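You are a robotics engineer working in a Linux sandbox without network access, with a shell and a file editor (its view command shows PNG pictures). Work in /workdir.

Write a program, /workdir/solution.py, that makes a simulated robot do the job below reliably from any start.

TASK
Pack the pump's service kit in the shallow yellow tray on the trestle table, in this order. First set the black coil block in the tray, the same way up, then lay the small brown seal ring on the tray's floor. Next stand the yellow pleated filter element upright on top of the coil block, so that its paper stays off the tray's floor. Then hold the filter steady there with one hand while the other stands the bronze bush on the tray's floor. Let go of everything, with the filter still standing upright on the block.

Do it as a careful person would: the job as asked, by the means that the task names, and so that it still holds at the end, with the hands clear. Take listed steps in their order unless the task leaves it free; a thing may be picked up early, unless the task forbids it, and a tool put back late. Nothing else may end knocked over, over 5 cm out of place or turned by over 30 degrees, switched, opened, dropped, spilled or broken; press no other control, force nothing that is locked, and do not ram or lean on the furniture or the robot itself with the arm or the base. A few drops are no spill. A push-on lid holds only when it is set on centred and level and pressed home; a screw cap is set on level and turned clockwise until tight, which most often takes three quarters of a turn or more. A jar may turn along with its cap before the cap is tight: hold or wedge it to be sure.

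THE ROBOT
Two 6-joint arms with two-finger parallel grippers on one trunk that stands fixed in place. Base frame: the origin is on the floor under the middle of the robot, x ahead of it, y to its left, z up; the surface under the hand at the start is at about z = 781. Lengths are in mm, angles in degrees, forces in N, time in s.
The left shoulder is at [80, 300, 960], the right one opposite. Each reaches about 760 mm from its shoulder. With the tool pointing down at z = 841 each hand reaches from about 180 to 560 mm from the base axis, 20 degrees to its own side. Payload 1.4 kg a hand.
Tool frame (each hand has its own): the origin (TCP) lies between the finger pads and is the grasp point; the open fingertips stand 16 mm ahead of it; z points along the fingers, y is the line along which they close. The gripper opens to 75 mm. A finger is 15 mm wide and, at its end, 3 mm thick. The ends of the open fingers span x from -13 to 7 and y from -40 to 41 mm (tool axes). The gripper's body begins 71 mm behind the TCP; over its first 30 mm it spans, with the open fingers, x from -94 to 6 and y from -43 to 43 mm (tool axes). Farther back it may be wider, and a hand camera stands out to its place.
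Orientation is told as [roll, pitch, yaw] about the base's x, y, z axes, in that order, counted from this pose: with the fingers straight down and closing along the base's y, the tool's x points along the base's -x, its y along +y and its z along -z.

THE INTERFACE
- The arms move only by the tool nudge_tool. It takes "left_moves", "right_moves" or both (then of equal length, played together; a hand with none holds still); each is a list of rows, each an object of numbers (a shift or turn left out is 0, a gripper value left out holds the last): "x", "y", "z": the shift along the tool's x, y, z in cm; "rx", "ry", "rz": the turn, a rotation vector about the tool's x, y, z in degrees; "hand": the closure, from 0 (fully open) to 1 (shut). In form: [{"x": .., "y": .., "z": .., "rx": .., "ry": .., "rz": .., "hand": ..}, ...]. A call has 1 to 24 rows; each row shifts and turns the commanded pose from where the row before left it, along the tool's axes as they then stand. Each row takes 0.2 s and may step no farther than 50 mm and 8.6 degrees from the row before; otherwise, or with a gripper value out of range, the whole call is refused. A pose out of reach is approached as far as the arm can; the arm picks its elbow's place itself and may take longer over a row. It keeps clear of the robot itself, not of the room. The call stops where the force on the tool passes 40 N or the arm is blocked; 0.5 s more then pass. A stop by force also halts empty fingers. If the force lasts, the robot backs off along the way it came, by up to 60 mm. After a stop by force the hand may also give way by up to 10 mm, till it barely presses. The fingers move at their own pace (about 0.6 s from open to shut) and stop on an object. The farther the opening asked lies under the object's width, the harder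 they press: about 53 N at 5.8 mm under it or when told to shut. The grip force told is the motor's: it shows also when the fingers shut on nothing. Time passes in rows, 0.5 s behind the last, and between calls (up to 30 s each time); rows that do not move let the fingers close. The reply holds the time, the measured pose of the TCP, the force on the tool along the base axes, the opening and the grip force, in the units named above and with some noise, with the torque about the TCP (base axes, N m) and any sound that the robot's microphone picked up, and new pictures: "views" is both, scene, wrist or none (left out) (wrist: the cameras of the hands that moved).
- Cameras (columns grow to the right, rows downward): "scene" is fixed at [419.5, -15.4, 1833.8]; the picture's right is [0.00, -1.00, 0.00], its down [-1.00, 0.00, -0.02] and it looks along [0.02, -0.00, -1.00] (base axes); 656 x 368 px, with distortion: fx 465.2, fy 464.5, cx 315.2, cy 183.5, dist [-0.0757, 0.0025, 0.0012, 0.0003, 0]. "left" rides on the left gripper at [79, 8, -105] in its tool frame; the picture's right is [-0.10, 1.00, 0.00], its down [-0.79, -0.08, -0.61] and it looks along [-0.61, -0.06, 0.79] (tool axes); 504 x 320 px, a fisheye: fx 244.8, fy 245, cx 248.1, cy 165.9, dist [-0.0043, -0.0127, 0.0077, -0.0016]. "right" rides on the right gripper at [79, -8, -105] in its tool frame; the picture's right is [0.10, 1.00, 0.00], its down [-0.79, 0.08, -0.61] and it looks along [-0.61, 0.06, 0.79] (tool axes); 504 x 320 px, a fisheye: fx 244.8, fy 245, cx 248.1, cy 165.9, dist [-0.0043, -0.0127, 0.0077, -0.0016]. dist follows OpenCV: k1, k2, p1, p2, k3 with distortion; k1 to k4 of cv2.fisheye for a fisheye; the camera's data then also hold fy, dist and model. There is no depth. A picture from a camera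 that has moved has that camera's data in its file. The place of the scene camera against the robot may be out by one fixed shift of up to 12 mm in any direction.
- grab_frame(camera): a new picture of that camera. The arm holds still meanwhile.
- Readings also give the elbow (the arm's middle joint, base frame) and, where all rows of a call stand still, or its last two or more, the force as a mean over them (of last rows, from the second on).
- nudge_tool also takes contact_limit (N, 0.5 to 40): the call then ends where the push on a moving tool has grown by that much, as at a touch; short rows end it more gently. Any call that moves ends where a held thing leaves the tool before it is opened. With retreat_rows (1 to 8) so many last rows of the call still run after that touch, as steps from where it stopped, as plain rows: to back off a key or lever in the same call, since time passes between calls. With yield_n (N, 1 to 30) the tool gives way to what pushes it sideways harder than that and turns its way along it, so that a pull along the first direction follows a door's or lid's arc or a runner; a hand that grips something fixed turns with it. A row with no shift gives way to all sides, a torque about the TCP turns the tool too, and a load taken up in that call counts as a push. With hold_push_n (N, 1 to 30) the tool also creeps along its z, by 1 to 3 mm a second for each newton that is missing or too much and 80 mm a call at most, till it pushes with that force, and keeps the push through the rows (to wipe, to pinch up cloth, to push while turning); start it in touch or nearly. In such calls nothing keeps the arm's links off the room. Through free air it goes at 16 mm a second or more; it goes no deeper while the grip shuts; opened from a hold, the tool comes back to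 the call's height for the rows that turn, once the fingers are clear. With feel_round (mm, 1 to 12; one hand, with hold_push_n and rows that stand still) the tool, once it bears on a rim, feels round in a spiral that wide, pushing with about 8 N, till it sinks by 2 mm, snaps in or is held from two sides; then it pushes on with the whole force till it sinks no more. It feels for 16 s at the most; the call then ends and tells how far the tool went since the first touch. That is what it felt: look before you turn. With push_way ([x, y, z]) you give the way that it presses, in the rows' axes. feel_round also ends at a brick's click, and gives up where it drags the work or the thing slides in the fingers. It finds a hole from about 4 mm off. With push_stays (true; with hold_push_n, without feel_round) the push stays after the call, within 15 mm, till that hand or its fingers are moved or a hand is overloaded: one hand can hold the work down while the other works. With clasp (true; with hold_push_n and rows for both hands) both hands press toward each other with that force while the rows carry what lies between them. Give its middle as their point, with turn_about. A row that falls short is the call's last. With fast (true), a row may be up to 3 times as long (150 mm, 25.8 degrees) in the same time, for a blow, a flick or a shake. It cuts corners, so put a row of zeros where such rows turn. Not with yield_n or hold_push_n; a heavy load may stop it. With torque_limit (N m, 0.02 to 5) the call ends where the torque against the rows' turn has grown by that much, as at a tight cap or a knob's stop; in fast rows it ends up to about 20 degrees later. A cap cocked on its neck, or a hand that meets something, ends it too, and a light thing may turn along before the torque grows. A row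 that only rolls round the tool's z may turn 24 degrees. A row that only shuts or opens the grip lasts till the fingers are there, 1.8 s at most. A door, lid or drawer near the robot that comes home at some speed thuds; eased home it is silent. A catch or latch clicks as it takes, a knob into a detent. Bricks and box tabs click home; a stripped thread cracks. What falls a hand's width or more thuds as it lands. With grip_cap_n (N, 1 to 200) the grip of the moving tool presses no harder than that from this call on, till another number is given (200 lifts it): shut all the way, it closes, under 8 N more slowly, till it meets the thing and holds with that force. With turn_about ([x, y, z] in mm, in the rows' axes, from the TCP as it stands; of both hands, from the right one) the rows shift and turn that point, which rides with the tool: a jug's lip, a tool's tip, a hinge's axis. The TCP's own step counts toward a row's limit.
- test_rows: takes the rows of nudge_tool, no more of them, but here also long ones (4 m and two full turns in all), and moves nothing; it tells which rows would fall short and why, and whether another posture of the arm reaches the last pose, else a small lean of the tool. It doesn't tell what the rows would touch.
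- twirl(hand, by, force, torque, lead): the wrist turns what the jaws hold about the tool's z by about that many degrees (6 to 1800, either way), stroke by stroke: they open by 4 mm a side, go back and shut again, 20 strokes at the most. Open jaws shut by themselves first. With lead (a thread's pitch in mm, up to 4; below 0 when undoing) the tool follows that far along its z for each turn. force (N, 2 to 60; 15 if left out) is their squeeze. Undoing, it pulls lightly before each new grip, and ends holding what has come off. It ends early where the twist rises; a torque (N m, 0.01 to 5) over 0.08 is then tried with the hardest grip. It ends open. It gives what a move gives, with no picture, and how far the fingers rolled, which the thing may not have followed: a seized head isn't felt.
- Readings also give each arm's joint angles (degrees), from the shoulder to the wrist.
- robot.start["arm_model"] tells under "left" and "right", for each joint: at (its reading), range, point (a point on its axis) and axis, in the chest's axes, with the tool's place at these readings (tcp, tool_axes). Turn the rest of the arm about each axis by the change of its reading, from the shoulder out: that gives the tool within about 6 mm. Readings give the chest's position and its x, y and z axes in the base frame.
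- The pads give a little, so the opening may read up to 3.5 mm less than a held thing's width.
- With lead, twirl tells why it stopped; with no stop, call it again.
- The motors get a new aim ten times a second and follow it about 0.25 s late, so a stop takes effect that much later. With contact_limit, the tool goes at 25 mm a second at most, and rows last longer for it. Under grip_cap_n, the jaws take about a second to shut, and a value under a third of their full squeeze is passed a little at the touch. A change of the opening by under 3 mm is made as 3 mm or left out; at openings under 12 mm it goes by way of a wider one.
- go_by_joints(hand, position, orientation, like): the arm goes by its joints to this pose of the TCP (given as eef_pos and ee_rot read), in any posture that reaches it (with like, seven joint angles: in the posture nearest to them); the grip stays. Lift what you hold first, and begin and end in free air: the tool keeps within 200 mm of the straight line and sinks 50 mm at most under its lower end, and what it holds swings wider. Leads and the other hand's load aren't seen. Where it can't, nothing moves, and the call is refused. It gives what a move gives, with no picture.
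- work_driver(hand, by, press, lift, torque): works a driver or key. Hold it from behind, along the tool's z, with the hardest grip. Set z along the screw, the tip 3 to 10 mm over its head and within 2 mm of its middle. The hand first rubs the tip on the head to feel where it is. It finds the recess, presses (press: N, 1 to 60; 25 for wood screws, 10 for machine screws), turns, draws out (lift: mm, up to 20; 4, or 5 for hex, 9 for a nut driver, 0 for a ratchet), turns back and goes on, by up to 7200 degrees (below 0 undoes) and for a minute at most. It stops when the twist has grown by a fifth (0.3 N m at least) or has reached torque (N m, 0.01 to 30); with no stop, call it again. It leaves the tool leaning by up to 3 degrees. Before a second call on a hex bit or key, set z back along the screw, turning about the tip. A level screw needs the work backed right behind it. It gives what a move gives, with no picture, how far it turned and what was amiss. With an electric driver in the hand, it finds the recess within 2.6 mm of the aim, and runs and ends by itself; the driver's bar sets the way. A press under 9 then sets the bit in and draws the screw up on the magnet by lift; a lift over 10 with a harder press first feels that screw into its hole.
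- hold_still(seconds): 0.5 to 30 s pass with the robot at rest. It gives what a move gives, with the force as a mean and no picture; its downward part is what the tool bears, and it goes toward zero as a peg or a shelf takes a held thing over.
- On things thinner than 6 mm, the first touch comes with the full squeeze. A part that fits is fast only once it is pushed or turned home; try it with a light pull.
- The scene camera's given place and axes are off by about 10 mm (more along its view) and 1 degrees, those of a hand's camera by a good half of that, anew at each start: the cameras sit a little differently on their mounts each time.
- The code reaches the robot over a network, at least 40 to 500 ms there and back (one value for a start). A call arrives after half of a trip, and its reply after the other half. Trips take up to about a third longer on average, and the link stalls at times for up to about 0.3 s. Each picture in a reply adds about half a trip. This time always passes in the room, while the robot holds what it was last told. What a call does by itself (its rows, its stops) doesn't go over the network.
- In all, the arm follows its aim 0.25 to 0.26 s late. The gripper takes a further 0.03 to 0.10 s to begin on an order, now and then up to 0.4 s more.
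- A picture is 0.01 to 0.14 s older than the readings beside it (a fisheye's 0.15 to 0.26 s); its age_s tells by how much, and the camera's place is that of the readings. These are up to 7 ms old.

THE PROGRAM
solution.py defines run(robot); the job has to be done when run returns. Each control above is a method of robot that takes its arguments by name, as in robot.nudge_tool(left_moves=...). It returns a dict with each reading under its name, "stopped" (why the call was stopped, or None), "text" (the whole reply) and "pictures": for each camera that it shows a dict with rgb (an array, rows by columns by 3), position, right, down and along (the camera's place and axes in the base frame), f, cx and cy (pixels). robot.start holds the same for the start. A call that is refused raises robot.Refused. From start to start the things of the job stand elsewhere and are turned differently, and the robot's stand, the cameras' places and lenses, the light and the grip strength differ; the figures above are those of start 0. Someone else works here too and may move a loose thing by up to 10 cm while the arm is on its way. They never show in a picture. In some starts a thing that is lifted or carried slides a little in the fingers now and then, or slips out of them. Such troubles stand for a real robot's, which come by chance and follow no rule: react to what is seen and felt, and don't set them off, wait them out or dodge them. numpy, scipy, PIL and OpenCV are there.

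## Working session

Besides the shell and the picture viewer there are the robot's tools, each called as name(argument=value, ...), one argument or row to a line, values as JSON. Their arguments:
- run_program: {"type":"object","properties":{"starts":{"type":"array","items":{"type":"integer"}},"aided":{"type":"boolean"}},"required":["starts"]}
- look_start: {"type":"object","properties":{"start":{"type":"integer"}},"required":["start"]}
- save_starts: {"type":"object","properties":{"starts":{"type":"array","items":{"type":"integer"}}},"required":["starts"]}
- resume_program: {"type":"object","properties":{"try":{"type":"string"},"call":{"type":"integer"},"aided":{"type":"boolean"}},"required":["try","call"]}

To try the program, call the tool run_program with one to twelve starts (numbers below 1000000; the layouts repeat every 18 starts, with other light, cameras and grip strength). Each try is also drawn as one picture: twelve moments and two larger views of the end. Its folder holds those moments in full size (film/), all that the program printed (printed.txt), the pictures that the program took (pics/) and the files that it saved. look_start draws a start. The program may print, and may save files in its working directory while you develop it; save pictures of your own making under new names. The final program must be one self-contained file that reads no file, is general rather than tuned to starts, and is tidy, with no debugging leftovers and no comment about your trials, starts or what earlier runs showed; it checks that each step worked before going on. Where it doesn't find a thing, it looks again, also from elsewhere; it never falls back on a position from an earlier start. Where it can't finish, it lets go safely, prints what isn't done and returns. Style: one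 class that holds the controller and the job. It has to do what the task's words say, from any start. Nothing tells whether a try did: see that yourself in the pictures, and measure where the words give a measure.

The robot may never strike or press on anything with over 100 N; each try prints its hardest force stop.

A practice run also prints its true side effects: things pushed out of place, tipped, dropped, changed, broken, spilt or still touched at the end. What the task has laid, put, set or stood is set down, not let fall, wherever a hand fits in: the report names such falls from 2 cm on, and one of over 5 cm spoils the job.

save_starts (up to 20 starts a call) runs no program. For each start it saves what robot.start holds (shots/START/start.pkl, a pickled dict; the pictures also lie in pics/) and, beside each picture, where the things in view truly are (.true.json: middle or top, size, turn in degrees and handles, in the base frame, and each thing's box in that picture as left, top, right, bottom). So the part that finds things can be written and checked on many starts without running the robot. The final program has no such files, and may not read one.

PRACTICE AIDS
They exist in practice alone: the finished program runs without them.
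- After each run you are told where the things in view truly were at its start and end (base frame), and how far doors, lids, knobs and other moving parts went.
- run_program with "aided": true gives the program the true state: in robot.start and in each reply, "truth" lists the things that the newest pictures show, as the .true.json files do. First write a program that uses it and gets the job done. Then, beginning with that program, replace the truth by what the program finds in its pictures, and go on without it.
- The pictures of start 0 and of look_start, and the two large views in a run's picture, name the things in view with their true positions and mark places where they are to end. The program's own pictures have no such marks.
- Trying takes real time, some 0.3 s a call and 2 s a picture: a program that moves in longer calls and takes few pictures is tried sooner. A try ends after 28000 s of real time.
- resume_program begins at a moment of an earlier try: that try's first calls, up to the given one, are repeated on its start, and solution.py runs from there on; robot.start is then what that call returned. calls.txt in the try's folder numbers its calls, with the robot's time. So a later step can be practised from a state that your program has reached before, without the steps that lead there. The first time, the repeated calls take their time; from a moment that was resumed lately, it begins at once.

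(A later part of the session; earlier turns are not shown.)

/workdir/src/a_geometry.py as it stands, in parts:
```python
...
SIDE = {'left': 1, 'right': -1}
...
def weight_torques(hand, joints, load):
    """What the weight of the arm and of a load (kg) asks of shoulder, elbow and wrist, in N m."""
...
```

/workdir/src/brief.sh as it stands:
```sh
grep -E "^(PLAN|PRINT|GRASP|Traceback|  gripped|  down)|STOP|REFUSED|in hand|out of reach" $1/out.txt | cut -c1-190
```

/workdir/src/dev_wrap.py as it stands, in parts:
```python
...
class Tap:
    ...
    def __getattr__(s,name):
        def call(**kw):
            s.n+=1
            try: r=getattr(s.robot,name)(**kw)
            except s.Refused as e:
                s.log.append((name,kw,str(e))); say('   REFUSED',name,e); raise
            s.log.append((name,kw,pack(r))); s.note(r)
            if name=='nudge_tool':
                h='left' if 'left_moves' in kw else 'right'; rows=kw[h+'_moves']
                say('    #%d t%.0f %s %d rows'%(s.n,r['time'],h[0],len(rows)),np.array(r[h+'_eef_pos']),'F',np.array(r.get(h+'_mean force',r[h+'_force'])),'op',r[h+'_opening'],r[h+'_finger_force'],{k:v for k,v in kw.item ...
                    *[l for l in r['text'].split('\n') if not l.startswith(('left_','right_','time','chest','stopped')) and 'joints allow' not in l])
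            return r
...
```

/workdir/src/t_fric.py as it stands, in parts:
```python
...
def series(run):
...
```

```bash
cd /workdir/src; sed -n 436,490p c_job.py; bash brief.sh ../runs/006_start0 | head -120
```

```text
    def grips(name):
        """A part's pose in the tool, for each pinch and each tilt of the hand; the fingertips stay over its foot."""
        grips = []
        for (height, ahead), tilt in product(SHAPES[name].pinches, TILTS):
            tool = tool_pose((0, 0, height), 0, tilt) @ shift(z=-ahead)
            tip = (tool @ shift(6.5, 0, 16))[2, 3]
            grips.append(inv(shift(z=max(0, 1.5 - tip)) @ tool))
        return np.array(grips)

    @staticmethod
    def clear_opening(name):
        return min(75, SHAPES[name].width + 16)

    def holds(self, hand, name, pose, grips, obstacles):
        """For each grip: the least cost of having the hand on a part at this pose, and the pose spun to suit."""
        spins = (0, 180)
        if SHAPES[name].round and pose[2, 2] > 0.9:
            spins = np.arange(-90, 91, 15) + to_polar(hand, pose)[1] - yaw_of(pose)
        spun = np.array([pose @ turn('z', spin) for spin in spins])
        tools = spun @ inv(grips)[:, None]
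        ways = np.stack([tools, tools @ shift(z=-STANDOFF / 2), tools @ shift(z=-STANDOFF),
                         shift(z=HOVER) @ tools, shift(z=55) @ tools], 2)
        margins = self.margins(hand, ways)
        margins[:, :, -1] += 6
        margins = margins.min(2)
        opening = self.clear_opening(name)
        behind_fingers = gripper(hand, opening).corners[gripper(hand, opening).corners[:, 2] < -60]
        room = apply(tools, behind_fingers)[..., 2].min(-1) - TABLE - TRAY_FLOOR / 2
        possible = (margins.min(-1) > 0) & (room > 3)
        if possible.any():
            room[possible] = np.minimum(room[possible], clearance(hand_points(hand, opening, ways[possible]), obstacles).min(-1))
        costs = (1.5 * (np.maximum(0, 1 - margins / 25) ** 2).sum(-1) + 2.5 * np.maximum(0, 1.25 - room / 20) ** 2
                 + (np.arccos(-tools[..., 2, 2].clip(-1, 1)) / 1.2) ** 2 + 0.3 * (1 - margins[..., 5] / 112) ** 2
                 + (np.arange(len(grips)) >= len(TILTS))[:, None])
        costs[~possible | (room < 3)] = np.inf
        return costs.min(1), spun[costs.argmin(1)]

    def is_free(self, name, pose, room):
        others = self.standing(but=name)
        return clearance(apply(pose, BODIES[name].points), others + self.keep_out) > room

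    def effort(self, hand, name, spot):
        """The cost of having a hand on a part at a spot of the empty tray; the filter stands at the block's height."""
        key = hand, name, spot, self.things[TRAY].slots[0]
        if key not in self.efforts:
            pose = self.on_floor(spot) @ shift(z=65 * (name == FILTER))
            obstacles = [(BODIES[TRAY], self.pose(TRAY))] + self.keep_out
            self.efforts[key] = self.holds(hand, name, pose, self.grips(name), obstacles)[0].min()
        return self.efforts[key]

    def on_floor(self, spot):
        return self.pose(TRAY) @ shift(*spot, TRAY_FLOOR)

    def outlook(self, block, ring=None):
        """The cost of the steps that follow, with the block and perhaps the ring at these poses."""
PLAN coil block right  (4.3s)
GRASP right coil block
  gripped at [510.2  35.7 820.7  36.9  29.8] TCP in part [ 1.4  0.  39.5]
      in hand: change [-0.   0.1  0.3] [ 0.1 -0.1 -0.2] err[ 7.5  3.4 -2. ] yaw0.3 tilt 0.7
      in hand: change [ 0.   0.1 -0.1] [ 0.1  0.  -0. ] err[ 9.2  6.7 -0.7] yaw-0.3 TILT 1 tilt 0.8
      in hand: change [-0.   0.  -0.1] [-0.  0.  0.] err[10.3  6.   1.8] yaw0.4 TILT 1 tilt 0.1
  down at [593.8   1.4 827.3   1.2  30.5] part [ 652.7 -285.9  787.9] in tray [ 33.8 -39.6   7.1]
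PLAN seal ring left relay (1.8s)
GRASP left seal ring
  gripped at [427.3  -7.6 800.2  -0.2  20.2] TCP in part [-4.   0.  19.4]
      in hand: change [-0.  0.  0.] [0. 0. 0.] err[9.1 6.9 0.4] tilt 0.1
      in hand: change [-0.  0.  0.] [0. 0. 0.] err[11.4  5.7 -2.2] tilt 0.1
      in hand: change [-0.  0.  0.] [0. 0. 0.] err[11.3  5.6 -2.3] tilt 0.2
  down at [524.3 -33.3 797.9  -0.4  20.5] part [501.7  10.  778.5] in tray [-106.   262.3   -2.4]
PLAN seal ring right  (0.7s)
GRASP right seal ring
  gripped at [532.8  35.1 800.1   0.   29.7] TCP in part [-5.8  0.  19.1]
      in hand: change [0. 0. 0.] [-0. -0. -0.] err[9.6 3.2 0. ] tilt 0.2
      in hand: change [0. 0. 0.] [-0. -0. -0.] err[11.9  2.5  1.5] TILT 1 tilt 0.1
      in hand: change [0. 0. 0.] [-0. -0. -0.] err[10.3  5.8 -0.1] tilt 0.2
  down at [464.4   1.3 803.8 -15.2  29.3] part [ 529.9 -290.7  784.7] in tray [-92.  -38.9   3.9]
PLAN filter element right  (0.2s)
GRASP right filter element
  gripped at [658.4  27.3 861.4   0.   50.2] TCP in part [ 0.7  0.  79.6]
      in hand: change [-1.4  0.1  0.7] [ 0.1  0.9 -0. ] err[10.6  6.4  2.3] TILT 2 tilt 2.0
      in hand: change [-0.1  0.1 -0.7] [ 0.1 -0.4 -0. ] err[12.6  4.5  1.6] TILT 1 tilt 0.4
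      in hand: change [ 2.5 -0.3  0.6] [-0.2 -1.2 -0. ] err[13.1  7.4  1.6] tilt 1.1
  down at [596.1   1.4 930.4   0.1  51.2] part [ 657.6 -285.5  851.5] in tray [ 36.4 -38.9  70.6]
PLAN bush left  (2.7s)
GRASP right filter element
  gripped at [595.9   1.2 931.2  14.7  43.7] TCP in part [-1.   0.  81.1]
GRASP left bush
  gripped at [585.9 -17.1 812.9   0.1  54.8] TCP in part [-7.4 -0.  32. ]
      in hand: change [ 0.3 -0.   0.7] [-0.1 -1.   0. ] err[9.9 7.  0.5] TILT 1 tilt 0.3
PRINT Trying again: the left arm does not get to its pose.
      in hand: change [-1.   0.   0.8] [ 0. -1.  0.] err[8.6 6.2 1.6] TILT 1 tilt 1.0
      in hand: change [ 1.8  0.  -0.8] [ 0.1  0.2 -0. ] err[11.1  4.8  0.5] TILT 2 tilt 0.1
  down at [538.8 -36.  813.1   0.4  54.3] part [502.7 -21.2 781.8] in tray [-107.3  231.8    0.9]
PLAN bush left  (2.4s)
GRASP right filter element
  gripped at [596.1   1.2 929.9  15.   44. ] TCP in part [-0.7  0.  79.9]
GRASP left bush
  gripped at [539.6 -36.1 813.9   0.2  55. ] TCP in part [-6.6 -0.  33. ]
      in hand: change [0.8 0.2 0.6] [ 0.1 -1.4 -0. ] err[11.   4.8  0.6] TILT 1 tilt 0.8
PRINT Trying again: the left hand cannot have the bush there.
      in hand: change [-0.8 -0.1  0.3] [ 0.1 -0.2 -0. ] err[10.1  5.   0.9] TILT 1 tilt 0.3
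      in hand: change [-0.6  0.  -0.1] [0.  0.7 0. ] err[9.5 6.8 0.2] TILT 1 tilt 0.5
  down at [541.3 -36.  813.6   0.2  55.1] part [502.6 -22.  781.4] in tray [-107.2  231.     0.4]
PLAN bush left  (2.7s)
GRASP right filter element
  gripped at [595.6   1.3 924.7  14.9  43.6] TCP in part [-0.1  0.  74.6]
GRASP left bush
  gripped at [537.6 -36.1 811.7  -0.2  54.7] TCP in part [-9.9  0.  30.8]
      in hand: change [0.1 0.  0. ] [-0.  -1.3 -0. ] err[10.6  5.3  0.1] tilt 0.9
PRINT Trying again: the left hand cannot have the bush there.
      in hand: change [-0.3 -0.  -0.1] [ 0.1  0.3 -0. ] err[10.3  6.3  0.6] TILT 1 tilt 0.1
      in hand: change [ 0.1  0.  -0. ] [-0.  0. -0.] err[ 9.6  6.2 -0.3] TILT 1 tilt 0.3
  down at [536.3 -36.  812.5  -0.1  54.4] part [501.5 -21.3 781.6] in tray [-107.9  231.8    0.5]
PLAN bush left  (2.6s)
GRASP right filter element
  gripped at [595.2   1.4 927.7  14.7  43.7] TCP in part [-0.6  0.  77.6]
GRASP left bush
PRINT Trying again: the left arm does not get to its pose.
PLAN bush left  (2.8s)
GRASP right filter element
  gripped at [594.9   1.5 929.   15.   43.8] TCP in part [ 0.7  0.  78.9]
GRASP left bush
  gripped at [539.1 -36.  814.1  -0.2  54.9] TCP in part [-7.4  0.  33.4]
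      in hand: change [-0.9  0.   1.2] [ 0.1 -0.9  0. ] err[9.7 5.8 0.7] tilt 0.5
PRINT Trying again: the left hand cannot have the bush there.
      in hand: change [-0.1 -0.   0.2] [ 0.1 -0.6 -0. ] err[8.5 6.  0.7] TILT 1 tilt 0.4
      in hand: change [ 0.3  0.  -0.2] [ 0.   0.2 -0. ] err[ 9.4  6.2 -0.2] TILT 1 tilt 0.2
  down at [540.4 -36.1 813.9   0.   54.5] part [502.1 -21.9 781.7] in tray [-106.9  231.1    0.5]
PLAN bush left  (2.2s)
GRASP right filter element
  gripped at [594.5   1.5 929.1  14.9  44. ] TCP in part [ 0.4  0.  78.9]
GRASP left bush
  gripped at [539.7 -36.1 814.   -0.1  55.1] TCP in part [-7.5  0.  33.1]
      in hand: change [-0.8  0.   0.4] [ 0.  -0.7  0. ] err[8.5 5.  0.3] TILT 1 tilt 0.4
      in hand: change [-2.1  0.   0.1] [-0.  -0.7 -0. ] err[8.9 4.6 1.4] TILT 1 tilt 0.7
PRINT Trying again: the left arm does not get to its pose.
      in hand: change [ 4.1  0.1 -0.1] [ 0.1 -2.8  0. ] err[9.2 6.1 0.1] TILT 1 tilt 3.1
      in hand: change [-2.6 -0.2  0.8] [-0.4  2.   0. ] err[7.1 5.3 1.8] TILT 4 tilt 2.0
  down at [525.8 -33.3 815.   -0.1  54. ] part [504.1   8.5 782.8] in tray [-103.1  261.3    1.5]
PLAN bush right relay (2.4s)
GRASP right bush
  gripped at [540.1  34.7 809.2   0.1  20.5] TCP in part [-1.2 -0.  28.3]
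      in hand: change [-0.2  0.2  0.6] [ 0.1 -1.3  0. ] err[8.4 5.7 0.6] TILT 1 tilt 0.7
      in hand: change [ 0.4  0.1 -0.2] [ 0.2 -0.2  0. ] err[ 9.1  3.3 -0.3] TILT 1 tilt 0.3
      in hand: change [-0.4  0.1  0.2] [0.1 0.2 0. ] err[9.  4.6 0.3] TILT 1 tilt 0.2
  down at [532.1  28.1 810.    0.1  19.2] part [529.8 -49.5 782.3] in tray [-79.9 202.1   1. ]
PLAN bush left  (1.9s)
GRASP right filter element
  gripped at [595.1   1.5 935.5  14.9  44.5] TCP in part [ 0.7 -0.  85.4]
GRASP left bush
  gripped at [579.3 -36.5 813.2   0.2  55.3] TCP in part [-6.9 -0.  32.5]
      in hand: change [-0.3  0.1  0.8] [ 0.  -1.3  0. ] err[9.2 5.7 0.6] tilt 1.3
PRINT Trying again: the left hand cannot have the bush there.
      in hand: change [ 0.2 -0.   0.1] [-0.  -0.1 -0. ] err[9.  6.4 0.8] TILT 1 tilt 0.2
      in hand: change [ 2.   0.  -0.5] [ 0.  -0.5 -0. ] err[ 9.6  4.3 -0.5] TILT 1 tilt 0.7
  down at [537.  -35.9 814.2   0.4  53.9] part [501.7 -19.2 781.8] in tray [-106.6  233.6    0.5]
PLAN bush right relay (2.6s)
GRASP right bush
  gripped at [519.9  32.5 806.9   0.   30. ] TCP in part [-2.3 -0.  25.8]
      in hand: change [ 4.6  0.3 -0.7] [-0.1 -0.5  0. ] err[13.4  7.6 -0. ] tilt 0.3
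      in hand: change [-2.5 -0.1 -0.7] [ 0.2  3.3 -0. ] err[12.9  5.1 -1.7] TILT 1 tilt 3.7
      in hand: change [-1.6 -0.1  0.4] [ 0.1  0.4 -0. ] err[12.2  5.6  1.3] TILT 2 tilt 0.3
  down at [529.6  28.  808.4   0.1  33.6] part [531.5 -49.2 781.8] in tray [-78.4 202.5   0.4]
PLAN bush right relay (2.3s)
GRASP right bush
  gripped at [532.6  27.9 809.8   0.1  20.3] TCP in part [-0.3 -0.  28.8]
      in hand: change [ 4.8  0.2 -1.3] [ 0.1 -3.1  0. ] err[13.3  6.1 -1.5] tilt 2.8
      in hand: change [ 0.5  0.3 -0.3] [ 0.1 -0.2 -0. ] err[12.4  6.8 -2.9] TILT 3 tilt 0.4
      in hand: change [-0.1  0.1  0. ] [0.1 0.2 0. ] err[13.1  6.9 -1.4] TILT 3 tilt 0.2
  down at [530.8  27.9 810.2   0.1  17.5] part [532.3 -49.1 779.6] in tray [-77.6 202.4  -1.8]
PLAN bush left  (2.1s)
GRASP right filter element
  gripped at [598.5   1.6 931.3  14.7  44.7] TCP in part [ 3.9 -0.  81.3]
GRASP left bush
  gripped at [577.2 -36.7 812.9   0.2  54.8] TCP in part [-8.6 -0.  32.2]
```

```bash
cd /workdir; ls runs/006_start0 | grep -v '^v' ; sed -n 1,200p runs/006_start4/out.txt | cut -c1-200
```

```text
calls.txt
film
film.png
log.pkl
out.txt
pics
printed.txt
solution.py
    #1 t2 l 8 rows [394.9 299.8 977.9] F [-4.4  0.7 -1.5] op 75.0 0.1  
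         miss [-1.5 -0.6 -1.3] [ 0.2  0.2 -0.1]
    #2 t6 l 13 rows [330.4 407.7 978.1] F [3.8 0.5 1.9] op 75.0 0.1  
         miss [-0.3 -1.5 -0.4] [-0.5  0.1 -0.1]
    #3 t8 r 8 rows [ 397.8 -300.8  981.3] F [-4.2 -0.2 -1.1] op 75.0 0.0  
         miss [ 2.1 -0.   2. ] [-0.   0.  -0.2]
    #4 t12 r 13 rows [ 329.4 -409.   977.3] F [ 4.4 -0.6  1.7] op 75.0 0.1  
         miss [-1.3  0.2 -1.2] [-0.1  0.1  0.2]
    #5 look scene want ['tray', 'coil', 'seal', 'filt', 'bush']: tray 0.89, filt 0.77, coil 0.45, seal 0.61, bush 0.65  (5.2s)
        tray [ 480.2 -125.4  781. ] NEW err[ 10.2 -13.4   0.9] yaw0.8
        filter element [667.5  80.3 781. ] NEW err[19.5 -8.7  0.2]
        coil block [428.   89.2 781. ] NEW err[ 13.  -10.8   0.5] yaw0.3
        seal ring [456.5 231.5 781. ] NEW err[10.5 -6.5  0. ]
        bush [701.8 233.5 781. ] NEW err[16.8 -7.5  0.3]
    #6 t19 l 4 rows [329.2 408.1 988.7] F [-3.8 -1.8 -2.4] op 75.0 0.0  
         miss [-0.8  0.2  0.3] [-0.1 -0.2 -0.3]
    #7 t22 l 14 rows [416.3 202.1 993.2] F [-5.8  1.8 -2.9] op 75.0 0.2  
         miss [-1.5  2.6  3.3] [ 0.2 -0.1  0.3]
    #8 look left want []: fing 0.85, tray 0.89, seal 0.80, coil 0.70, filt 0.70, bush 0.49  (1.3s)
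    #9 t27 l 11 rows [456.8  89.3 993.4] F [-6.3  4.6 -3.4] op 75.0 0.0  
         miss [ 1.7 -0.  -1.5] [ 0.3  0.  -0.2]
    #10 t28 l 4 rows [456.1  88.  984.4] F [ 5.3 -2.6  2.3] op 75.0 0.0  
         miss [ 0.9 -1.3 -0.9] [0.1 0.2 0.1]
    #11 look left want []: fing 0.83, tray 0.88, coil 0.82, filt 0.76, seal 0.73, bush 0.51  (1.1s)
    #12 t34 l 17 rows [507.7 272.  987.1] F [-7.6 -0.6 -3.4] op 75.0 0.1  
         miss [-0.4  0.9  2.2] [-0.5 -0.1 -0.2]
    #13 look left want []: fing 0.84, tray 0.86, filt 0.73, seal 0.72, bush 0.68, coil 0.67  (1.3s)
    #14 t40 l 14 rows [327.5 407.6 983.8] F [4.  1.  1.2] op 75.0 0.1  
         miss [-0.4 -2.5 -0.3] [0.3 0.2 0.2]
    #15 t41 l 4 rows [328.  412.2 971.7] F [3.7 0.9 1.6] op 75.0 0.0  
         miss [0.1 2.  0.8] [-0.1 -0.1  0.2]
    #16 t43 r 4 rows [ 326.  -408.8  988.2] F [-0.3  0.3 -2.3] op 75.0 0.1  
         miss [-2.4  0.5 -0.2] [-0.3  0.3  0. ]
    #17 t48 r 21 rows [332.4 -51.8 989.9] F [-3.  -3.  -2.1] op 75.0 0.0  
         miss [-2.4 -2.1  0. ] [-0.   0.3 -0.1]
    #18 look right want []: fing 0.65, tray 0.92, filt 0.69, seal 0.49, coil 0.44, bush 0.44  (1.4s)
    #19 t52 r 11 rows [448.4 -66.  989.1] F [-2.6 -0.7 -1. ] op 75.0 0.2  
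         miss [ 1.   1.1 -0. ] [0.2 0.1 0.4]
    #20 t54 r 4 rows [449.1 -66.  970. ] F [4.2 3.2 1.7] op 75.0 0.0  
         miss [ 1.9  1.3 -4. ] [-0.   0.1 -0.3]
    #21 look right want []: fing 0.68, tray 0.86, filt 0.67, bush 0.49, coil 0.41, seal 0.34  (1.4s)
    #22 t60 r 19 rows [320.3  71.4 981.2] F [-2.1 -4.7 -2.3] op 75.0 0.0  
         miss [2.8 1.1 5.6] [-0.3 -0.8 -0.3]
    #23 t62 r 4 rows [318.5  71.6 975.9] F [2.3 3.  2.1] op 75.0 0.0  
         miss [1.1 1.4 0.3] [-0.4 -0.4  0. ]
    #24 look right want []: fing 0.82, tray 0.90, coil 0.63, filt 0.65, seal 0.58, bush 0.43  (1.4s)
    #25 t69 r 24 rows [ 338.4 -387.9  971.7] F [ 3.5 -0.3 -0.1] op 75.0 0.0  
    #26 t71 r 3 rows [ 324.3 -401.7  971.1] F [ 4.6 -0.2  1.5] op 75.0 0.1  
         miss [-1.7  0.4 -1.8] [-0.4 -0.6  0.3]
    #27 look scene want ['tray', 'coil', 'seal', 'filt', 'bush']: tray 0.89, filt 0.77, bush 0.65, seal 0.62, coil 0.46  (2.2s)
        tray [ 476.3 -115.2  780.7]  err[ 6.3 -3.2  0.6] yaw1.0
        filter element [660.6  89.8 781.4]  err[12.6  0.8  0.7]
        coil block [421.8  98.7 781.1]  err[ 6.8 -1.3  0.6] yaw0.7
        seal ring [451.3 238.5 781. ]  err[ 5.3  0.5 -0. ]
        bush [694.5 243.9 780.7]  err[ 9.5  2.9 -0.1]
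PLAN coil block left  (6.7s)
GRASP left coil block
    #28 t85 l 24 rows [389.2  93.  971.3] F [-4.9  5.1 -3.1] op 75.0 0.1  
    #29 t87 l 3 rows [383.9  77.2 971.7] F [-3.8  5.2 -3.1] op 75.0 0.0  
         miss [-0.4  1.1 -1.6] [-0.1  0.4  0.2]
      TRUTH moved coil block [415.0, 100.0, 813.0] -> [512.0, 107.0, 813.0] tilt 0
    #30 t89 l 8 rows [384.   75.6 877.6] F [0.4 0.  2.1] op 75.0 0.0  
         miss [-0.3 -0.1 -1.1] [ 0.2  0.  -0.3]
    #31 look left want ['coil']: fing 0.85, tray 0.86, seal 0.70, filt 0.48, bush 0.42, coil 0.54  (1.6s)
        coil block [521.1 108.3 781.2] NEW err[9.1 1.3 0.7] yaw0.4
PRINT Trying again: the coil block has moved.
    #32 t93 l 8 rows [384.2  75.4 972.7] F [ 0.5  0.6 -2.5] op 75.0 0.0  
         miss [-0.1 -0.7 -1.8] [-0.2  0.   0.4]
    #33 t99 l 24 rows [333.9 399.3 972.4] F [3.8 0.1 2. ] op 75.0 0.0  
    #34 t100 l 3 rows [326.  409.6 972.3] F [4.  0.6 0.9] op 75.0 0.1  
         miss [-1.   1.4  0.6] [-0.2 -0.4 -0.4]
    #35 look scene want ['tray', 'coil', 'seal', 'filt', 'bush']: tray 0.89, filt 0.76, bush 0.65, seal 0.63, coil 0.54  (2.1s)
        tray [ 475.1 -115.3  780.6]  err[ 5.1 -3.3  0.5] yaw0.8
        filter element [659.7  89.5 781.4]  err[11.7  0.5  0.7]
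        coil block [520.7 107.4 781.2]  err[8.7 0.4 0.7] yaw0.5
        seal ring [451.  238.4 780.9]  err[ 5.   0.4 -0.1]
        bush [693.7 243.2 780.6]  err[ 8.7  2.2 -0.1]
PLAN coil block left  (1.5s)
GRASP left coil block
    #36 t110 l 24 rows [480.9  85.8 978.3] F [-5.2  4.8 -2.6] op 75.0 0.0  
    #37 t111 l 1 rows [480.9  85.8 978.4] F [-4.7  3.6 -2.5] op 75.0 0.0  
         miss [-3.4  0.5  2.6] [ 0.1 -0.2  0. ]
    #38 t113 l 8 rows [486.   84.6 881. ] F [-0.1 -0.1  2.5] op 75.0 0.0  
         miss [ 1.8 -0.3  0.4] [ 0.   0.  -0.1]
    #39 look left want ['coil']: tray 0.86, seal 0.76, coil 0.64, filt 0.58, bush 0.36  (1.7s)
        coil block [518.4 107.5 781.3]  err[6.4 0.5 0.8] yaw0.6
    #40 t117 l 6 rows [496.2  95.6 849.8] F [-0.  -0.5  2. ] op 75.0 0.0  
         miss [-2.   0.4 -2.5] [-0.4  0.2  0.2]
    #41 t119 l 5 rows [501.   95.3 853.6] F [-1.2  0.1 -0.6] op 75.0 0.0  
         miss [2.7 0.1 1.2] [ 0.2 -0.1 -0.4]
    #42 t121 l 4 rows [496.5  96.  848.8] F [ 1.6 -1.1 -0.4] op 75.0 0.0  
         miss [-1.7  0.8 -3.5] [-0.4 -0.   0.2]
    #43 t122 l 4 rows [498.8  95.5 854.5] F [-2.9  1.9 -1.3] op 75.0 0.0  
         miss [0.5 0.3 2.2] [-0.2  0.  -0. ]
    #44 look left want ['coil']: tray 0.84, seal 0.76, coil 0.67, filt 0.50, bush 0.38  (1.6s)
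        coil block [518.1 107.1 781.4]  err[6.1 0.1 0.9] yaw0.5
    #45 t126 l 7 rows [512.4 103.7 819.8] F [-1.7  0.1  2.4] op 75.0 0.1  
         miss [-1.1  0.9 -3.2] [-0.5  0.1  0.3]
    #46 t128 l 4 rows [512.1 103.1 818.6] F [ 1.3 -0.7 -0.5] op 75.0 0.0  
         miss [-1.4  0.3 -4.4] [-0.3  0.   0.2]
    #47 t129 l 4 rows [512.3 105.1 819.5] F [-0.5 -0.1 -2.1] op 75.0 0.1  
         miss [-1.3  2.3 -3.5] [-0.2  0.6  0. ]
    #48 t131 l 4 rows [513.5 103.1 824.1] F [ 4.  -2.2 -1.6] op 75.0 0.2  
         miss [-0.   0.3  1. ] [-0.   0.  -0.3]
    #49 look left want ['coil']: tray 0.83, seal 0.75, coil 0.69  (1.6s)
        coil block [518.1 106.7 781.6]  err[ 6.1 -0.3  1.1] yaw0.4
    #50 t135 l 4 rows [514.3 102.6 825.2] F [ 2.8 -1.4 -0.1] op 59.8 52.4 {'grip_cap_n': 200} 
  gripped at [498.2 -22.8 822.3  50.5  30.3] TCP in part [ 1.3  0.  40.7]
    #51 t137 l 8 rows [515.5 103.4 827. ] F [ 2.1 -1.  -6.3] op 59.8 52.5  
      TRUTH moved coil block [512.0, 108.0, 814.0] -> [511.0, 108.0, 824.0] tilt 1
    #52 t140 l 9 rows [514.5 103.1 838.9] F [ -0.9   1.3 -15.7] op 59.8 51.9  
         miss [ -2.1   1.6 -15.8] [-1.2  0.8  0.6]
      in hand: change [-0.9 -0.   0.8] [-0.1 -0.3  0.1] err[ 3.9 -0.3  0.1] yaw0.6 TILT 1 tilt 1.3
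    #53 look left want []: tray 0.82, seal 0.76, filt 0.35  (1.2s)
SET DOWN left
      TRUTH moved coil block [511.0, 108.0, 824.0] -> [509.0, 106.0, 886.0] tilt 1
    #54 t144 l 6 rows [512.5 103.7 900.8] F [  2.4  -0.9 -14.3] op 59.8 52.2  
         miss [-1.4 -0.3  4.5] [ 0.4 -0.3 -0.4]
      TRUTH moved coil block [509.0, 106.0, 886.0] -> [417.0, -150.0, 892.0] tilt 1
    #55 t148 l 17 rows [ 418.4 -158.3  912.6] F [ -7.9  10.6 -14. ] op 59.8 52.0  
         miss [ 2.3 -5.7  8.2] [ 0.3 -0.7 -0.1]
      TRUTH moved coil block [417.0, -150.0, 892.0] -> [411.0, -139.0, 822.0] tilt 1
    #56 t150 l 5 rows [ 413.8 -148.7  842.3] F [  3.9  -5.6 -11.2] op 59.8 51.9  
         miss [ -2.7   5.3 -21.3] [-0.6  1.8  0.4]
    #57 look scene want []: tray 0.79, filt 0.75, bush 0.65, seal 0.61  (1.0s)
      TRUTH moved coil block [411.0, -139.0, 822.0] -> [412.0, -142.0, 831.0] tilt 1
    #58 t153 l 6 rows [ 413.7 -151.9  852.2] F [ -2.3   3.  -14.6] op 59.8 52.3  
         miss [ -2.2   2.9 -11. ] [-0.2  1.3  0.3]
      TRUTH moved coil block [412.0, -142.0, 831.0] -> [415.0, -145.0, 844.0] tilt 1
    #59 t155 l 5 rows [ 416.3 -154.7  865.8] F [  1.2  -1.3 -13.6] op 59.8 51.8  
         miss [ 0.5 -0.2  2.3] [ 0.1 -0.1  0.2]
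      in hand: change [ 0.8 -0.4 -0.3] [-0.2 -1.3  0.2] err[ 5.2 -0.1  0.1] yaw0.8 TILT 1 tilt 1.4
    #60 look left want []: tray 0.89, filt 0.34  (0.9s)
    #61 t159 l 5 rows [ 415.7 -151.2  867.5] F [ -8.2  10.8 -12.2] op 59.8 52.2  
         miss [0.6 0.8 4.7] [ 0.  -0.5  0.1]
      TRUTH moved coil block [413.0, -143.0, 848.0] -> [413.0, -143.0, 838.0] tilt 1
    #62 t161 l 4 rows [ 415.  -152.1  858.3] F [ -7.9  10.3 -12.9] op 59.8 51.6  
         miss [-0.2  0.2 -4.5] [-0.2  0.4 -0.1]
    #63 t162 l 4 rows [ 414.5 -151.6  855.9] F [  2.6  -3.6 -12.2] op 59.8 51.4  
         miss [-0.7  0.7 -6.9] [0.1 0.6 0.3]
    #64 t164 l 4 rows [ 414.8 -150.2  856.9] F [  0.2  -0.5 -14. ] op 59.8 51.4  
         miss [-0.4  2.1 -5.8] [-0.3  0.6  0.2]
      TRUTH moved coil block [412.0, -141.0, 836.0] -> [413.0, -140.0, 823.0] tilt 1
    #65 t166 l 6 rows [ 415.1 -149.8  843.2] F [ 2.3 -3.5 -9.9] op 59.8 51.8  
         miss [-0.2  2.7 -4.5] [-0.2  0.4  0.1]
    #66 t168 l 4 rows [ 413.7 -151.6  843.6] F [ -0.3   0.9 -11.4] op 59.8 51.8  
         miss [-1.5  0.9 -4.2] [-0.2  0.3 -0.1]
    #67 t169 l 4 rows [ 415.4 -150.2  846.3] F [ -6.3   7.8 -13.1] op 59.8 51.5  
         miss [ 0.1  2.3 -1.4] [-0.1  0.4  0.2]
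    #68 t171 l 4 rows [ 416.8 -153.3  849.1] F [ -4.8   6.4 -12.5] op 59.8 51.5  
         miss [ 1.6 -0.8  1.1] [-0.  -0.4  0.1]
      in hand: change [ 0.2 -0.  -0.1] [-0.  0. -0.] err[ 5.4 -2.2 -0.8] yaw0.5 TILT 1 tilt 0.4
    #69 look left want []: tray 0.89, filt 0.57  (0.8s)
      TRUTH moved coil block [416.0, -143.0, 829.0] -> [411.0, -138.0, 820.0] tilt 2
    #70 t174 l 4 rows [ 411.7 -148.7  840.7] F [  7.8  -9.9 -11.3] op 59.8 51.7  
         miss [-3.3  3.5 -6.6] [-0.2  1.   0.3]
    #71 t175 l 4 rows [ 413.6 -150.   844.6] F [ -2.8   4.5 -14. ] op 59.8 52.5  
         miss [-1.4  2.1 -2.9] [-0.1  0.6  0.1]
    #72 t177 l 4 rows [ 414.3 -151.9  845. ] F [  2.2  -2.9 -13.4] op 59.8 52.5  
         miss [-0.7  0.2 -2.6] [-0.1  0.  -0. ]
    #73 t178 l 4 rows [ 415.1 -151.8  845.6] F [  2.1  -2.5 -13. ] op 59.8 52.1  
         miss [ 0.1  0.3 -2. ] [-0.1 -0.1  0.1]
    #74 t183 l 17 rows [ 414.4 -152.   837.2] F [ 4.5 -6.1 -5.4] op 59.8 51.8  
         miss [-0.7  0.3  3.6] [ 0.1 -0.2  0.3]
    #75 t186 l 11 rows [ 413.2 -151.1  834.6] F [-2.2  3.3 -2.3] op 59.8 51.8  
  down at [573.4 -51.  827.8  15.2  29.5] part [ 419.  -145.   787.5] in tray [-60.8 -20.8   6.9]
LET GO left
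    #76 t188 l 3 rows [ 412.9 -151.5  834.4] F [-0.1  0.4  0.2] op 75.0 0.0  
    #77 t190 l 9 rows [ 385.3 -122.4  889.1] F [ 4.9 -6.   0.4] op 75.0 0.0  
         miss [ 0.3  7.4 -4.4] [-1.1  0.7  0.3]
    #78 look left want ['coil']: tray 0.87, coil 0.76, filt 0.65  (1.6s)
        coil block [ 419.3 -144.9  785.3]  err[ 5.3 -3.9  0.8] yaw0.5
    #79 t195 l 8 rows [ 385.5 -119.3  984.6] F [-3.5  5.3 -1.6] op 75.0 0.1  
         miss [0.  2.  3.8] [-0.2  0.  -0.1]
    #80 t200 l 24 rows [379.3 356.3 972. ] F [ 3.  -0.2  0.3] op 75.0 0.0  
    #81 t202 l 6 rows [323.  408.6 973.8] F [4.3 1.  1.6] op 75.0 0.1  
         miss [-3.6  1.1  3. ] [-0.   0.4 -0.2]
    #82 look scene want ['tray', 'coil', 'seal', 'filt', 'bush']: tray 0.88, filt 0.77, coil 0.71, bush 0.64, seal 0.63  (2.2s)
        tray [ 474.  -112.   780.4]  err[ 4.  -0.   0.3] yaw0.8
        filter element [657.2  91.9 781.2]  err[9.2 2.9 0.5]
        coil block [ 419.6 -145.2  785.2]  err[ 5.6 -4.2  0.7] yaw0.6
        seal ring [449.6 240.2 780.9]  err[ 3.6  2.2 -0.1]
        bush [691.2 244.8 780.5]  err[ 6.2  3.8 -0.2]
PLAN seal ring left  (1.2s)
GRASP left seal ring
    #83 t208 l 3 rows [321.6 408.3 973.7] F [2.  0.1 0.3] op 67.0 0.1  
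    #84 t211 l 15 rows [406.4 245.  977.5] F [ 4.6 -0.6  1.7] op 67.0 0.1  
         miss [-0.7  2.8  1.1] [-0.2 -0.   0. ]
    #85 t214 l 9 rows [404.  241.  857.5] F [0.2 0.  1.7] op 67.0 0.1  
         miss [-2.4 -0.6 -1.6] [-0.5  0.  -0.3]
    #86 look left want ['seal']: tray 0.83, seal 0.84, coil 0.60, filt 0.40, bush 0.36  (1.6s)
        seal ring [449.7 240.5 780.9]  err[ 3.7  2.5 -0.1]
    #87 t217 l 4 rows [406.3 242.9 858.5] F [-4.2 -0.3 -0.5] op 67.0 0.0  
         miss [-2.7  1.2 -2.4] [-0.4  0.3  0.3]
    #88 t219 l 6 rows [428.5 238.1 831.9] F [-4.2 -0.2  0.3] op 67.0 0.0  
         miss [ 2.1 -0.7  0.7] [ 0.2 -0.5  0. ]
    #89 t221 l 4 rows [428.7 240.1 832. ] F [-1.8  0.   0.4] op 67.0 0.1  
         miss [2.2 1.2 0.8] [-0.3 -0.4  0. ]
    #90 t223 l 5 rows [419.3 238.5 826.9] F [ 0.9  0.8 -0. ] op 67.0 0.0  
         miss [-7.2 -0.3 -4. ] [-0.1  1.3  0. ]
```

```bash
cd /workdir/src; cat t_fric.py; grep -n "does not get" -B28 ../runs/006_start4/out.txt | cut -c1-170
```

```text
import sys,pickle
exec(open('a_geometry.py').read())
np.set_printoptions(precision=2,suppress=True,linewidth=220)
def P(r,h): return frame(Rotation.from_euler('xyz',r[h+'_ee_rot'],degrees=True).as_matrix()@np.diag([-1,1,-1]),r[h+'_eef_pos'])
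def series(run):
    log=pickle.load(open(run+'/log.pkl','rb'))
    cmd={h:P(log[0][2],h) for h in SIDE}; out=[]; last={h:joints_for(h,cmd[h]) for h in SIDE}
    for n,(name,kw,r) in enumerate(log):
        if name!='nudge_tool' or isinstance(r,str): continue
        h='left' if 'left_moves' in kw else 'right'; qs=[joints_for(h,cmd[h])]
        for row in kw[h+'_moves']:
            v=np.array([row.get(k,0) for k in('x','y','z','rx','ry','rz')],float); cmd[h]=cmd[h]@twist(np.r_[v[:3]*10,np.radians(v[3:])]); qs.append(joints_for(h,cmd[h]))
        if r['stopped']: cmd[h]=P(r,h)
        q=joints_for(h,P(r,h))
        out.append(Record(n=n,h=h,q=q,qs=np.array(qs),dq=q-last[h],e=joints_for(h,cmd[h])-q,ec=cmd[h][:3,3]-P(r,h)[:3,3],r=r,kw=kw)); last[h]=q
    return out
if __name__=='__main__':
    for o in series(sys.argv[1]):
        if int(sys.argv[2])<=o.n<=int(sys.argv[3]): print(o.n,o.h[0],'cmd-meas',o.e,'moved',o.dq.round(1),o.ec.round(1),'tau',weight_torques(o.h,o.q,0).round(1))
276-    #123 t285 l 9 rows [452.3 -41.9 976.3] F [-7.3  5.5 -3. ] op 66.7 0.0  
277-         miss [ 0.5 -1.9 -3.8] [ 0.4  0.2 -0.1]
278-    #124 t291 l 24 rows [325.8 408.7 969.7] F [0.3 1.1 0.4] op 66.7 0.0  
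279-    #125 t292 l 2 rows [325.2 408.9 969.9] F [2.2 0.3 0.5] op 66.7 0.0  
280-         miss [-2.6 -0.2 -2.6] [0.4 1.1 0.3]
281-    #126 look scene want ['tray', 'coil', 'seal', 'filt', 'bush']: tray 0.89, filt 0.77, coil 0.71, seal 0.66, bush 0.65  (2.2s)
282-        tray [ 472.9 -113.   780.8]  err[ 2.9 -1.   0.7] yaw0.6
283-        filter element [656.9  90.3 781.4]  err[8.9 1.3 0.7]
284-        coil block [ 418.6 -144.9  785.4]  err[ 4.6 -3.9  0.9] yaw0.7
285-        seal ring [464.5 -71.4 784.6]  err[ 6.5 -1.4 -0.4]
286-        bush [691.6 243.3 780.5]  err[ 6.6  2.3 -0.3]
287-PLAN filter element left  (0.2s)
288-GRASP left filter element
289-    #127 t297 l 3 rows [325.1 409.1 970. ] F [3.4 0.7 0.7] op 74.7 0.0  
290-    #128 t302 l 23 rows [607.2 101.5 974.2] F [-8.4  2.7 -2.7] op 74.7 0.0  
291-         miss [ 0.1 -0.1 -4.2] [-0.   0.3  0.5]
292-    #129 t304 l 6 rows [608.  102.4 918.6] F [-0.4  0.1  2.2] op 74.7 0.0  
293-         miss [0.7 1.1 1.4] [-0.1 -0.2 -0. ]
294-    #130 look left want ['filt']: tray 0.84, filt 0.76, bush 0.73  (1.9s)
295-        filter element [656.7  90.2 781.4]  err[8.7 1.2 0.7]
296-    #131 t308 l 6 rows [633.4  93.2 895. ] F [-8.3  3.1 -0.5] op 74.7 0.1  
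297-         miss [ 2.6 -1.   2.3] [-0.3 -0.6 -0. ]
298-    #132 t310 l 4 rows [630.2  96.  889.4] F [ 5.5 -2.4 -0. ] op 74.7 0.0  
299-         miss [-0.7  1.9 -3.1] [-0.2  0.3 -0.1]
300-    #133 t312 l 4 rows [628.4  94.6 889.8] F [-2.9  0.9 -1.8] op 74.7 0.1  
301-         miss [-2.5  0.5 -2.7] [-0.2  0.7 -0.1]
302-    #134 t313 l 4 rows [634.9  93.5 898.4] F [ 1.5 -0.9 -0.3] op 74.7 0.1  
303-         miss [ 4.1 -0.7  5.7] [ 0.1 -0.9  0. ]
304:PRINT Trying again: the left arm does not get to its pose.
```

```bash
cd /workdir/src; export OMP_NUM_THREADS=1; python t_fric.py ../runs/006_start4 28 76; python t_fric.py ../runs/006_start4 127 140
```

```text
28 l cmd-meas [-0.03  0.6  -0.79  0.69 -0.35 -0.2 ] moved [ -56.1    9.8  -10.5  -10.5  -28.9 -106.3] [ 1.   0.2 -0.1] tau [6.5 4.5 0.3]
29 l cmd-meas [-0.11  0.48 -0.48  0.37 -0.51 -0.35] moved [-2.9  2.1 -2.9  2.9 -2.  -5.4] [ 1.  -0.1 -0.6] tau [6.7 4.5 0.3]
30 l cmd-meas [-0.06  0.61  0.07  0.13 -0.57 -0.03] moved [ -0.3   3.6  17.  -20.9  -0.3  -0.6] [-0.6  2.2 -4. ] tau [6.8 4.2 0.3]
32 l cmd-meas [-0.01 -0.87 -0.4   0.39 -0.49 -0.21] moved [ -0.   -3.6 -17.1  20.8  -0.    0.2] [0.8 1.1 7.8] tau [6.7 4.5 0.3]
33 l cmd-meas [ 0.2  -0.68  0.39  0.43 -0.09  0.2 ] moved [ 57.2 -12.6  14.    6.2  31.5 107. ] [-3.9  0.3  1.6] tau [5.  4.3 0.1]
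34 l cmd-meas [ 0.03 -0.7   0.45  0.53 -0.22  0.15] moved [ 1.8 -0.5  0.6  0.8 -0.3  4.1] [-4.4 -0.6  1.5] tau [4.9 4.3 0.1]
36 l cmd-meas [ 0.    1.23 -1.49  0.79 -0.27 -0.28] moved [ -50.    29.4  -39.2   -3.6  -29.1 -101.1] [ 2.4 -0.6 -2.4] tau [8.5 4.6 0.4]
37 l cmd-meas [ 0.    1.22 -1.46  0.77 -0.27 -0.28] moved [ 0.  0. -0.  0.  0.  0.] [ 2.4 -0.6 -2.5] tau [8.5 4.6 0.4]
38 l cmd-meas [ 0.01  0.79  0.32 -0.2   0.04 -0.24] moved [  0.3   2.4  18.4 -20.7   0.2   0. ] [-1.6  0.8 -7.8] tau [8.7 4.5 0.4]
40 l cmd-meas [ 0.23  0.9   0.14 -0.37  0.2   0.15] moved [ 1.8  2.9  2.6 -5.8  0.3  1.7] [-0.4  1.9 -7.7] tau [8.9 4.4 0.4]
41 l cmd-meas [ 0.03 -0.21 -0.1  -0.42  0.1   0.22] moved [ 0.3  0.  -0.8 -0.1  0.2  0.1] [ 2.2 -1.2  2.6] tau [8.9 4.4 0.4]
42 l cmd-meas [-0.07 -0.38 -0.16 -0.15 -0.15  0.33] moved [-0.3 -0.   1.1 -0.3 -0.4 -0.1] [ 1.7 -1.   4.1] tau [8.9 4.4 0.4]
43 l cmd-meas [ 0.09 -0.46  0.02 -0.28  0.19  0.4 ] moved [ 0.1 -0.1 -1.2  1.   0.2  0. ] [ 1.6 -0.4  3.8] tau [8.9 4.4 0.4]
45 l cmd-meas [ 0.17  0.65  0.36 -0.37  0.4   0.35] moved [ 1.7  4.5  0.6 -5.6  0.6  2. ] [-2.   1.5 -7.1] tau [9.2 4.3 0.4]
46 l cmd-meas [ 0.29 -0.4  -0.05  0.08  0.63  0.36] moved [-0.1 -0.   0.4 -0.5 -0.  -0.1] [1.  0.4 3.1] tau [9.2 4.3 0.4]
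47 l cmd-meas [-0.02 -0.65 -0.89  0.51  0.19  0.24] moved [ 0.4 -0.1 -0.2  0.4  0.7  0.1] [ 3.7 -2.6  9.3] tau [9.2 4.3 0.4]
48 l cmd-meas [-0.22 -0.5  -0.92  0.4  -0.45 -0.05] moved [-0.3 -0.4 -0.2  0.2 -0.4 -0.4] [ 3.9 -2.8  8.7] tau [9.2 4.4 0.4]
50 l cmd-meas [-0.12 -0.49 -0.75  0.39 -0.18 -0.04] moved [-0.1 -0.  -0.2  0.  -0.3 -0. ] [ 3.1 -2.3  7.6] tau [9.2 4.4 0.4]
51 l cmd-meas [-0.13 -2.83 -2.41 -3.1  -2.01 -0.27] moved [ 0.1 -0.2  0.1 -0.2 -0.1  0.1] [ 29.2 -10.1  42.7] tau [9.2 4.4 0.4]
52 l cmd-meas [-0.12 -5.6  -2.93 -2.66 -1.72 -0.22] moved [-0.1 -0.2 -2.7  4.  -0.  -0.1] [ 31.5 -12.2  69.1] tau [9.2 4.4 0.4]
54 l cmd-meas [ 0.18 -4.6  -3.79 -2.6  -1.57  0.  ] moved [ 0.2 -5.3 -5.3  9.1  0.6 -0.2] [27.6 -7.3 65.8] tau [8.9 4.6 0.5]
55 l cmd-meas [-0.04 -5.17 -0.35 -6.27 -0.64  0.42] moved [-25.7  17.6 -31.5   2.3  15.1  35.6] [ 16.8 -19.5  66.9] tau [10.6  4.9  0.7]
56 l cmd-meas [ 0.12 -5.42 -2.04 -4.83 -1.02  0.31] moved [  0.1   0.5  14.1 -11.9  -0.2   0.3] [ 24.2 -24.7  75.8] tau [10.6  4.8  0.6]
58 l cmd-meas [-0.16 -6.33 -2.6  -5.18 -0.72  0.1 ] moved [-0.1 -0.5 -1.1  0.9  0.3  0.2] [ 22.3 -29.   90.2] tau [10.6  4.8  0.7]
59 l cmd-meas [-0.21 -6.22 -2.42 -5.44 -1.14 -0.15] moved [ 0.  -1.  -0.7  0.3 -0.1  0.1] [ 21.5 -27.1  89.6] tau [10.6  4.9  0.7]
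61 l cmd-meas [ 0.1  -3.48 -3.02 -4.53 -0.47 -0.34] moved [ 0.2  0.6 -2.   2.7  0.2 -0. ] [ 21.4 -24.7  62.3] tau [10.6  4.9  0.7]
62 l cmd-meas [ 0.11 -4.16 -2.61 -4.53 -0.4  -0.15] moved [-0.1  1.6 -1.1  0.5 -0.  -0.4] [ 21.4 -24.6  66.1] tau [10.7  4.8  0.6]
63 l cmd-meas [ 0.07 -6.14 -1.14 -5.37 -0.67  0.21] moved [ 0.1  0.   0.4 -0.3  0.3  0.5] [ 21.4 -23.7  78.4] tau [10.7  4.8  0.6]
64 l cmd-meas [-0.   -6.6  -2.34 -4.8  -0.96 -0.01] moved [ 0.  -0.2  0.2  0.1 -0.3 -0.1] [ 22.6 -25.3  89.7] tau [10.7  4.8  0.6]
65 l cmd-meas [-0.1  -4.42 -1.82 -5.18 -0.9  -0.2 ] moved [ 0.1  0.2  2.9 -3.3  0.  -0. ] [ 21.6 -26.2  65. ] tau [10.6  4.8  0.6]
66 l cmd-meas [-0.03 -4.52 -2.71 -4.48 -0.77  0.04] moved [-0.2  0.  -0.1 -0.  -0.1 -0.4] [ 22.4 -26.5  70.3] tau [10.7  4.8  0.6]
67 l cmd-meas [ 0.02 -4.57 -2.87 -4.74 -0.65  0.17] moved [ 0.3 -0.  -0.6  0.7  0.3  0.6] [ 23.4 -27.2  72.4] tau [10.7  4.8  0.6]
68 l cmd-meas [-0.15 -4.62 -2.65 -5.43 -0.91 -0.06] moved [-0.1 -0.  -0.4 -0.4 -0.2 -0.1] [ 23.2 -29.   73.8] tau [10.7  4.8  0.7]
70 l cmd-meas [-0.1  -5.57 -2.03 -4.84 -0.57 -0.17] moved [-0.1 -0.   1.4  0.1  0.2 -0.2] [ 21.4 -27.6  76.8] tau [10.6  4.8  0.6]
71 l cmd-meas [-0.14 -5.74 -2.29 -5.37 -0.66 -0.24] moved [ 0.1  0.  -0.8  0.3  0.  -0. ] [ 22.7 -29.6  81.8] tau [10.6  4.8  0.6]
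72 l cmd-meas [-0.07 -5.77 -2.86 -5.1  -0.88 -0.13] moved [-0.1 -0.1  0.3 -0.8 -0.2 -0.2] [ 24.3 -29.3  85.9] tau [10.6  4.8  0.6]
73 l cmd-meas [-0.04 -5.67 -3.56 -4.16 -0.35  0.35] moved [ 0.  -0.1  0.2 -0.2 -0.   0.2] [ 22.9 -28.9  87.4] tau [10.6  4.8  0.7]
74 l cmd-meas [ 0.04 -3.68 -1.55 -5.46 -0.34 -0.12] moved [-0.   0.1  1.7 -2.   0.2  0.2] [ 21.4 -26.1  56.5] tau [10.6  4.8  0.7]
75 l cmd-meas [-0.03 -0.5   0.06  0.45 -0.85  0.36] moved [ 0.1 -0.3  1.  -0.7  0.5 -0. ] [1.3 2.4 4. ] tau [10.6  4.8  0.7]
76 l cmd-meas [-0.03 -0.49 -0.03  0.57 -1.05  0.35] moved [ 0.  -0.   0.1 -0.1  0.2  0. ] [1.6 2.8 4.2] tau [10.6  4.8  0.7]
127 l cmd-meas [-0.03 -0.12 -0.38  0.4  -0.4  -0.2 ] moved [ 0.1 -0.1  0.  -0.   0.1 -0. ] [-0.4  0.8  2.4] tau [5.  4.3 0.1]
128 l cmd-meas [-0.01  0.75 -1.09  0.23 -0.39 -0.28] moved [-38.1  33.8 -38.4 -37.2  -3.2 -46.5] [ 3.  -0.3 -0.5] tau [9.6 5.1 0.9]
129 l cmd-meas [-0.13  1.11  0.02 -0.01 -0.36 -0.33] moved [  0.1   0.6  11.9 -13.    0.   -0.4] [ -1.1  -0.1 -11.1] tau [9.6 5.1 0.9]
131 l cmd-meas [-0.03  1.   -0.56  0.24 -0.11 -0.21] moved [-0.1  7.7 -7.7 -0.5 -0.6 -0.4] [ 0.3 -0.3 -7.1] tau [10.3  5.1  0.9]
132 l cmd-meas [ 0.08 -0.04 -0.43  0.85  0.21  0.03] moved [ 0.2 -0.1  0.9  0.1  0.2  0.1] [-1.   0.5  1.3] tau [10.3  5.1  0.9]
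133 l cmd-meas [-0.03 -0.08 -1.17  0.36  0.42  0.14] moved [-0.2 -0.  -0.3  0.7 -0.1 -0.1] [ 3.1 -2.6  7.9] tau [10.3  5.1  0.9]
134 l cmd-meas [ 0.07 -0.17 -0.18 -0.04  0.22  0.04] moved [ 0.2  0.  -1.1 -0.5  0.4  0.2] [ 1.  -0.2  3.1] tau [10.3  5.1  0.9]
135 l cmd-meas [ 0.04  1.68 -1.24  0.64  0.15  0.07] moved [  0.1  -0.5 -18.7  18.9   0.    0. ] [  1.6  -0.5 -10.4] tau [10.3  5.1  1. ]
136 l cmd-meas [-0.05  0.48 -0.52  0.11 -0.39  0.18] moved [ 37.6 -42.1  53.9  31.4   2.9  46. ] [1.6 1.6 0.1] tau [5.  4.3 0.1]
137 l cmd-meas [-0.05  0.48 -0.54  0.13 -0.39  0.18] moved [ 0.  0.  0. -0.  0.  0.] [1.6 1.6 0.2] tau [5.  4.3 0.1]
138 l cmd-meas [ 0.13  0.82 -0.7  -0.32  0.14  0.26] moved [-0.   0.8 -0.8 -0.2 -0.   0.5] [ 4.3  1.8 -1. ] tau [5.1 4.3 0.1]
140 l cmd-meas [ 0.03  0.99 -1.05  0.38 -0.14  0.08] moved [-37.9  26.5 -23.5 -50.8  -2.7 -46.6] [ 2.9 -0.2 -3.2] tau [9.  5.2 1. ]
```

```bash
cd /workdir/src; export OMP_NUM_THREADS=1; cat > t_dahl.py <<'E'
from t_fric import *
from scipy.optimize import least_squares
data={}
for run in ['005_start7','006_start7','006_start2','006_start4','006_start0']:
    S=series('../runs/'+run)
    for h in SIDE: data[run,h]=[o for o in S if o.h==h]
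pickle.dump({k:[dict(n=o.n,q=o.q,qs=o.qs,dq=o.dq,e=o.e,op=o.r[o.h+'_opening'],ff=o.r[o.h+'_finger_force'],tau=weight_torques(o.h,o.q,0),kw={a:b for a,b in o.kw.items() if 'moves' not in a}) for o in v] for k,v in data.items()},open('/tmp/fr.pkl','wb'))
import matplotlib; matplotlib.use('Agg'); import matplotlib.pyplot as plt
fig,ax=plt.subplots(4,6,figsize=(22,13))
for i,k in enumerate([('006_start4','left'),('006_start2','right'),('006_start0','left'),('006_start0','right')]):
    v=data[k]
    for j in range(6):
        p=[(o.dq[j],o.e[j]-a.e[j]) for a,o in zip(v,v[1:]) if o.r[o.h+'_finger_force']<5 and a.r[o.h+'_finger_force']<5 and len(o.qs)<9]
        p=np.array(p); ax[i,j].plot(p[:,0]+p[:,1],p[:,0],'.'); ax[i,j].set_xlim(-3,3); ax[i,j].set_ylim(-3,3); ax[i,j].grid(); ax[i,j].set_title(f'{k} J{j+1} moved vs aim change')
plt.tight_layout(); plt.savefig('/tmp/f.png',dpi=70)
E
python t_dahl.py
```

```text
Traceback (most recent call last):
  File "/workdir/src/t_dahl.py", line 8, in <module>
    import matplotlib; matplotlib.use('Agg'); import matplotlib.pyplot as plt
    ^^^^^^^^^^^^^^^^^
ModuleNotFoundError: No module named 'matplotlib'
```

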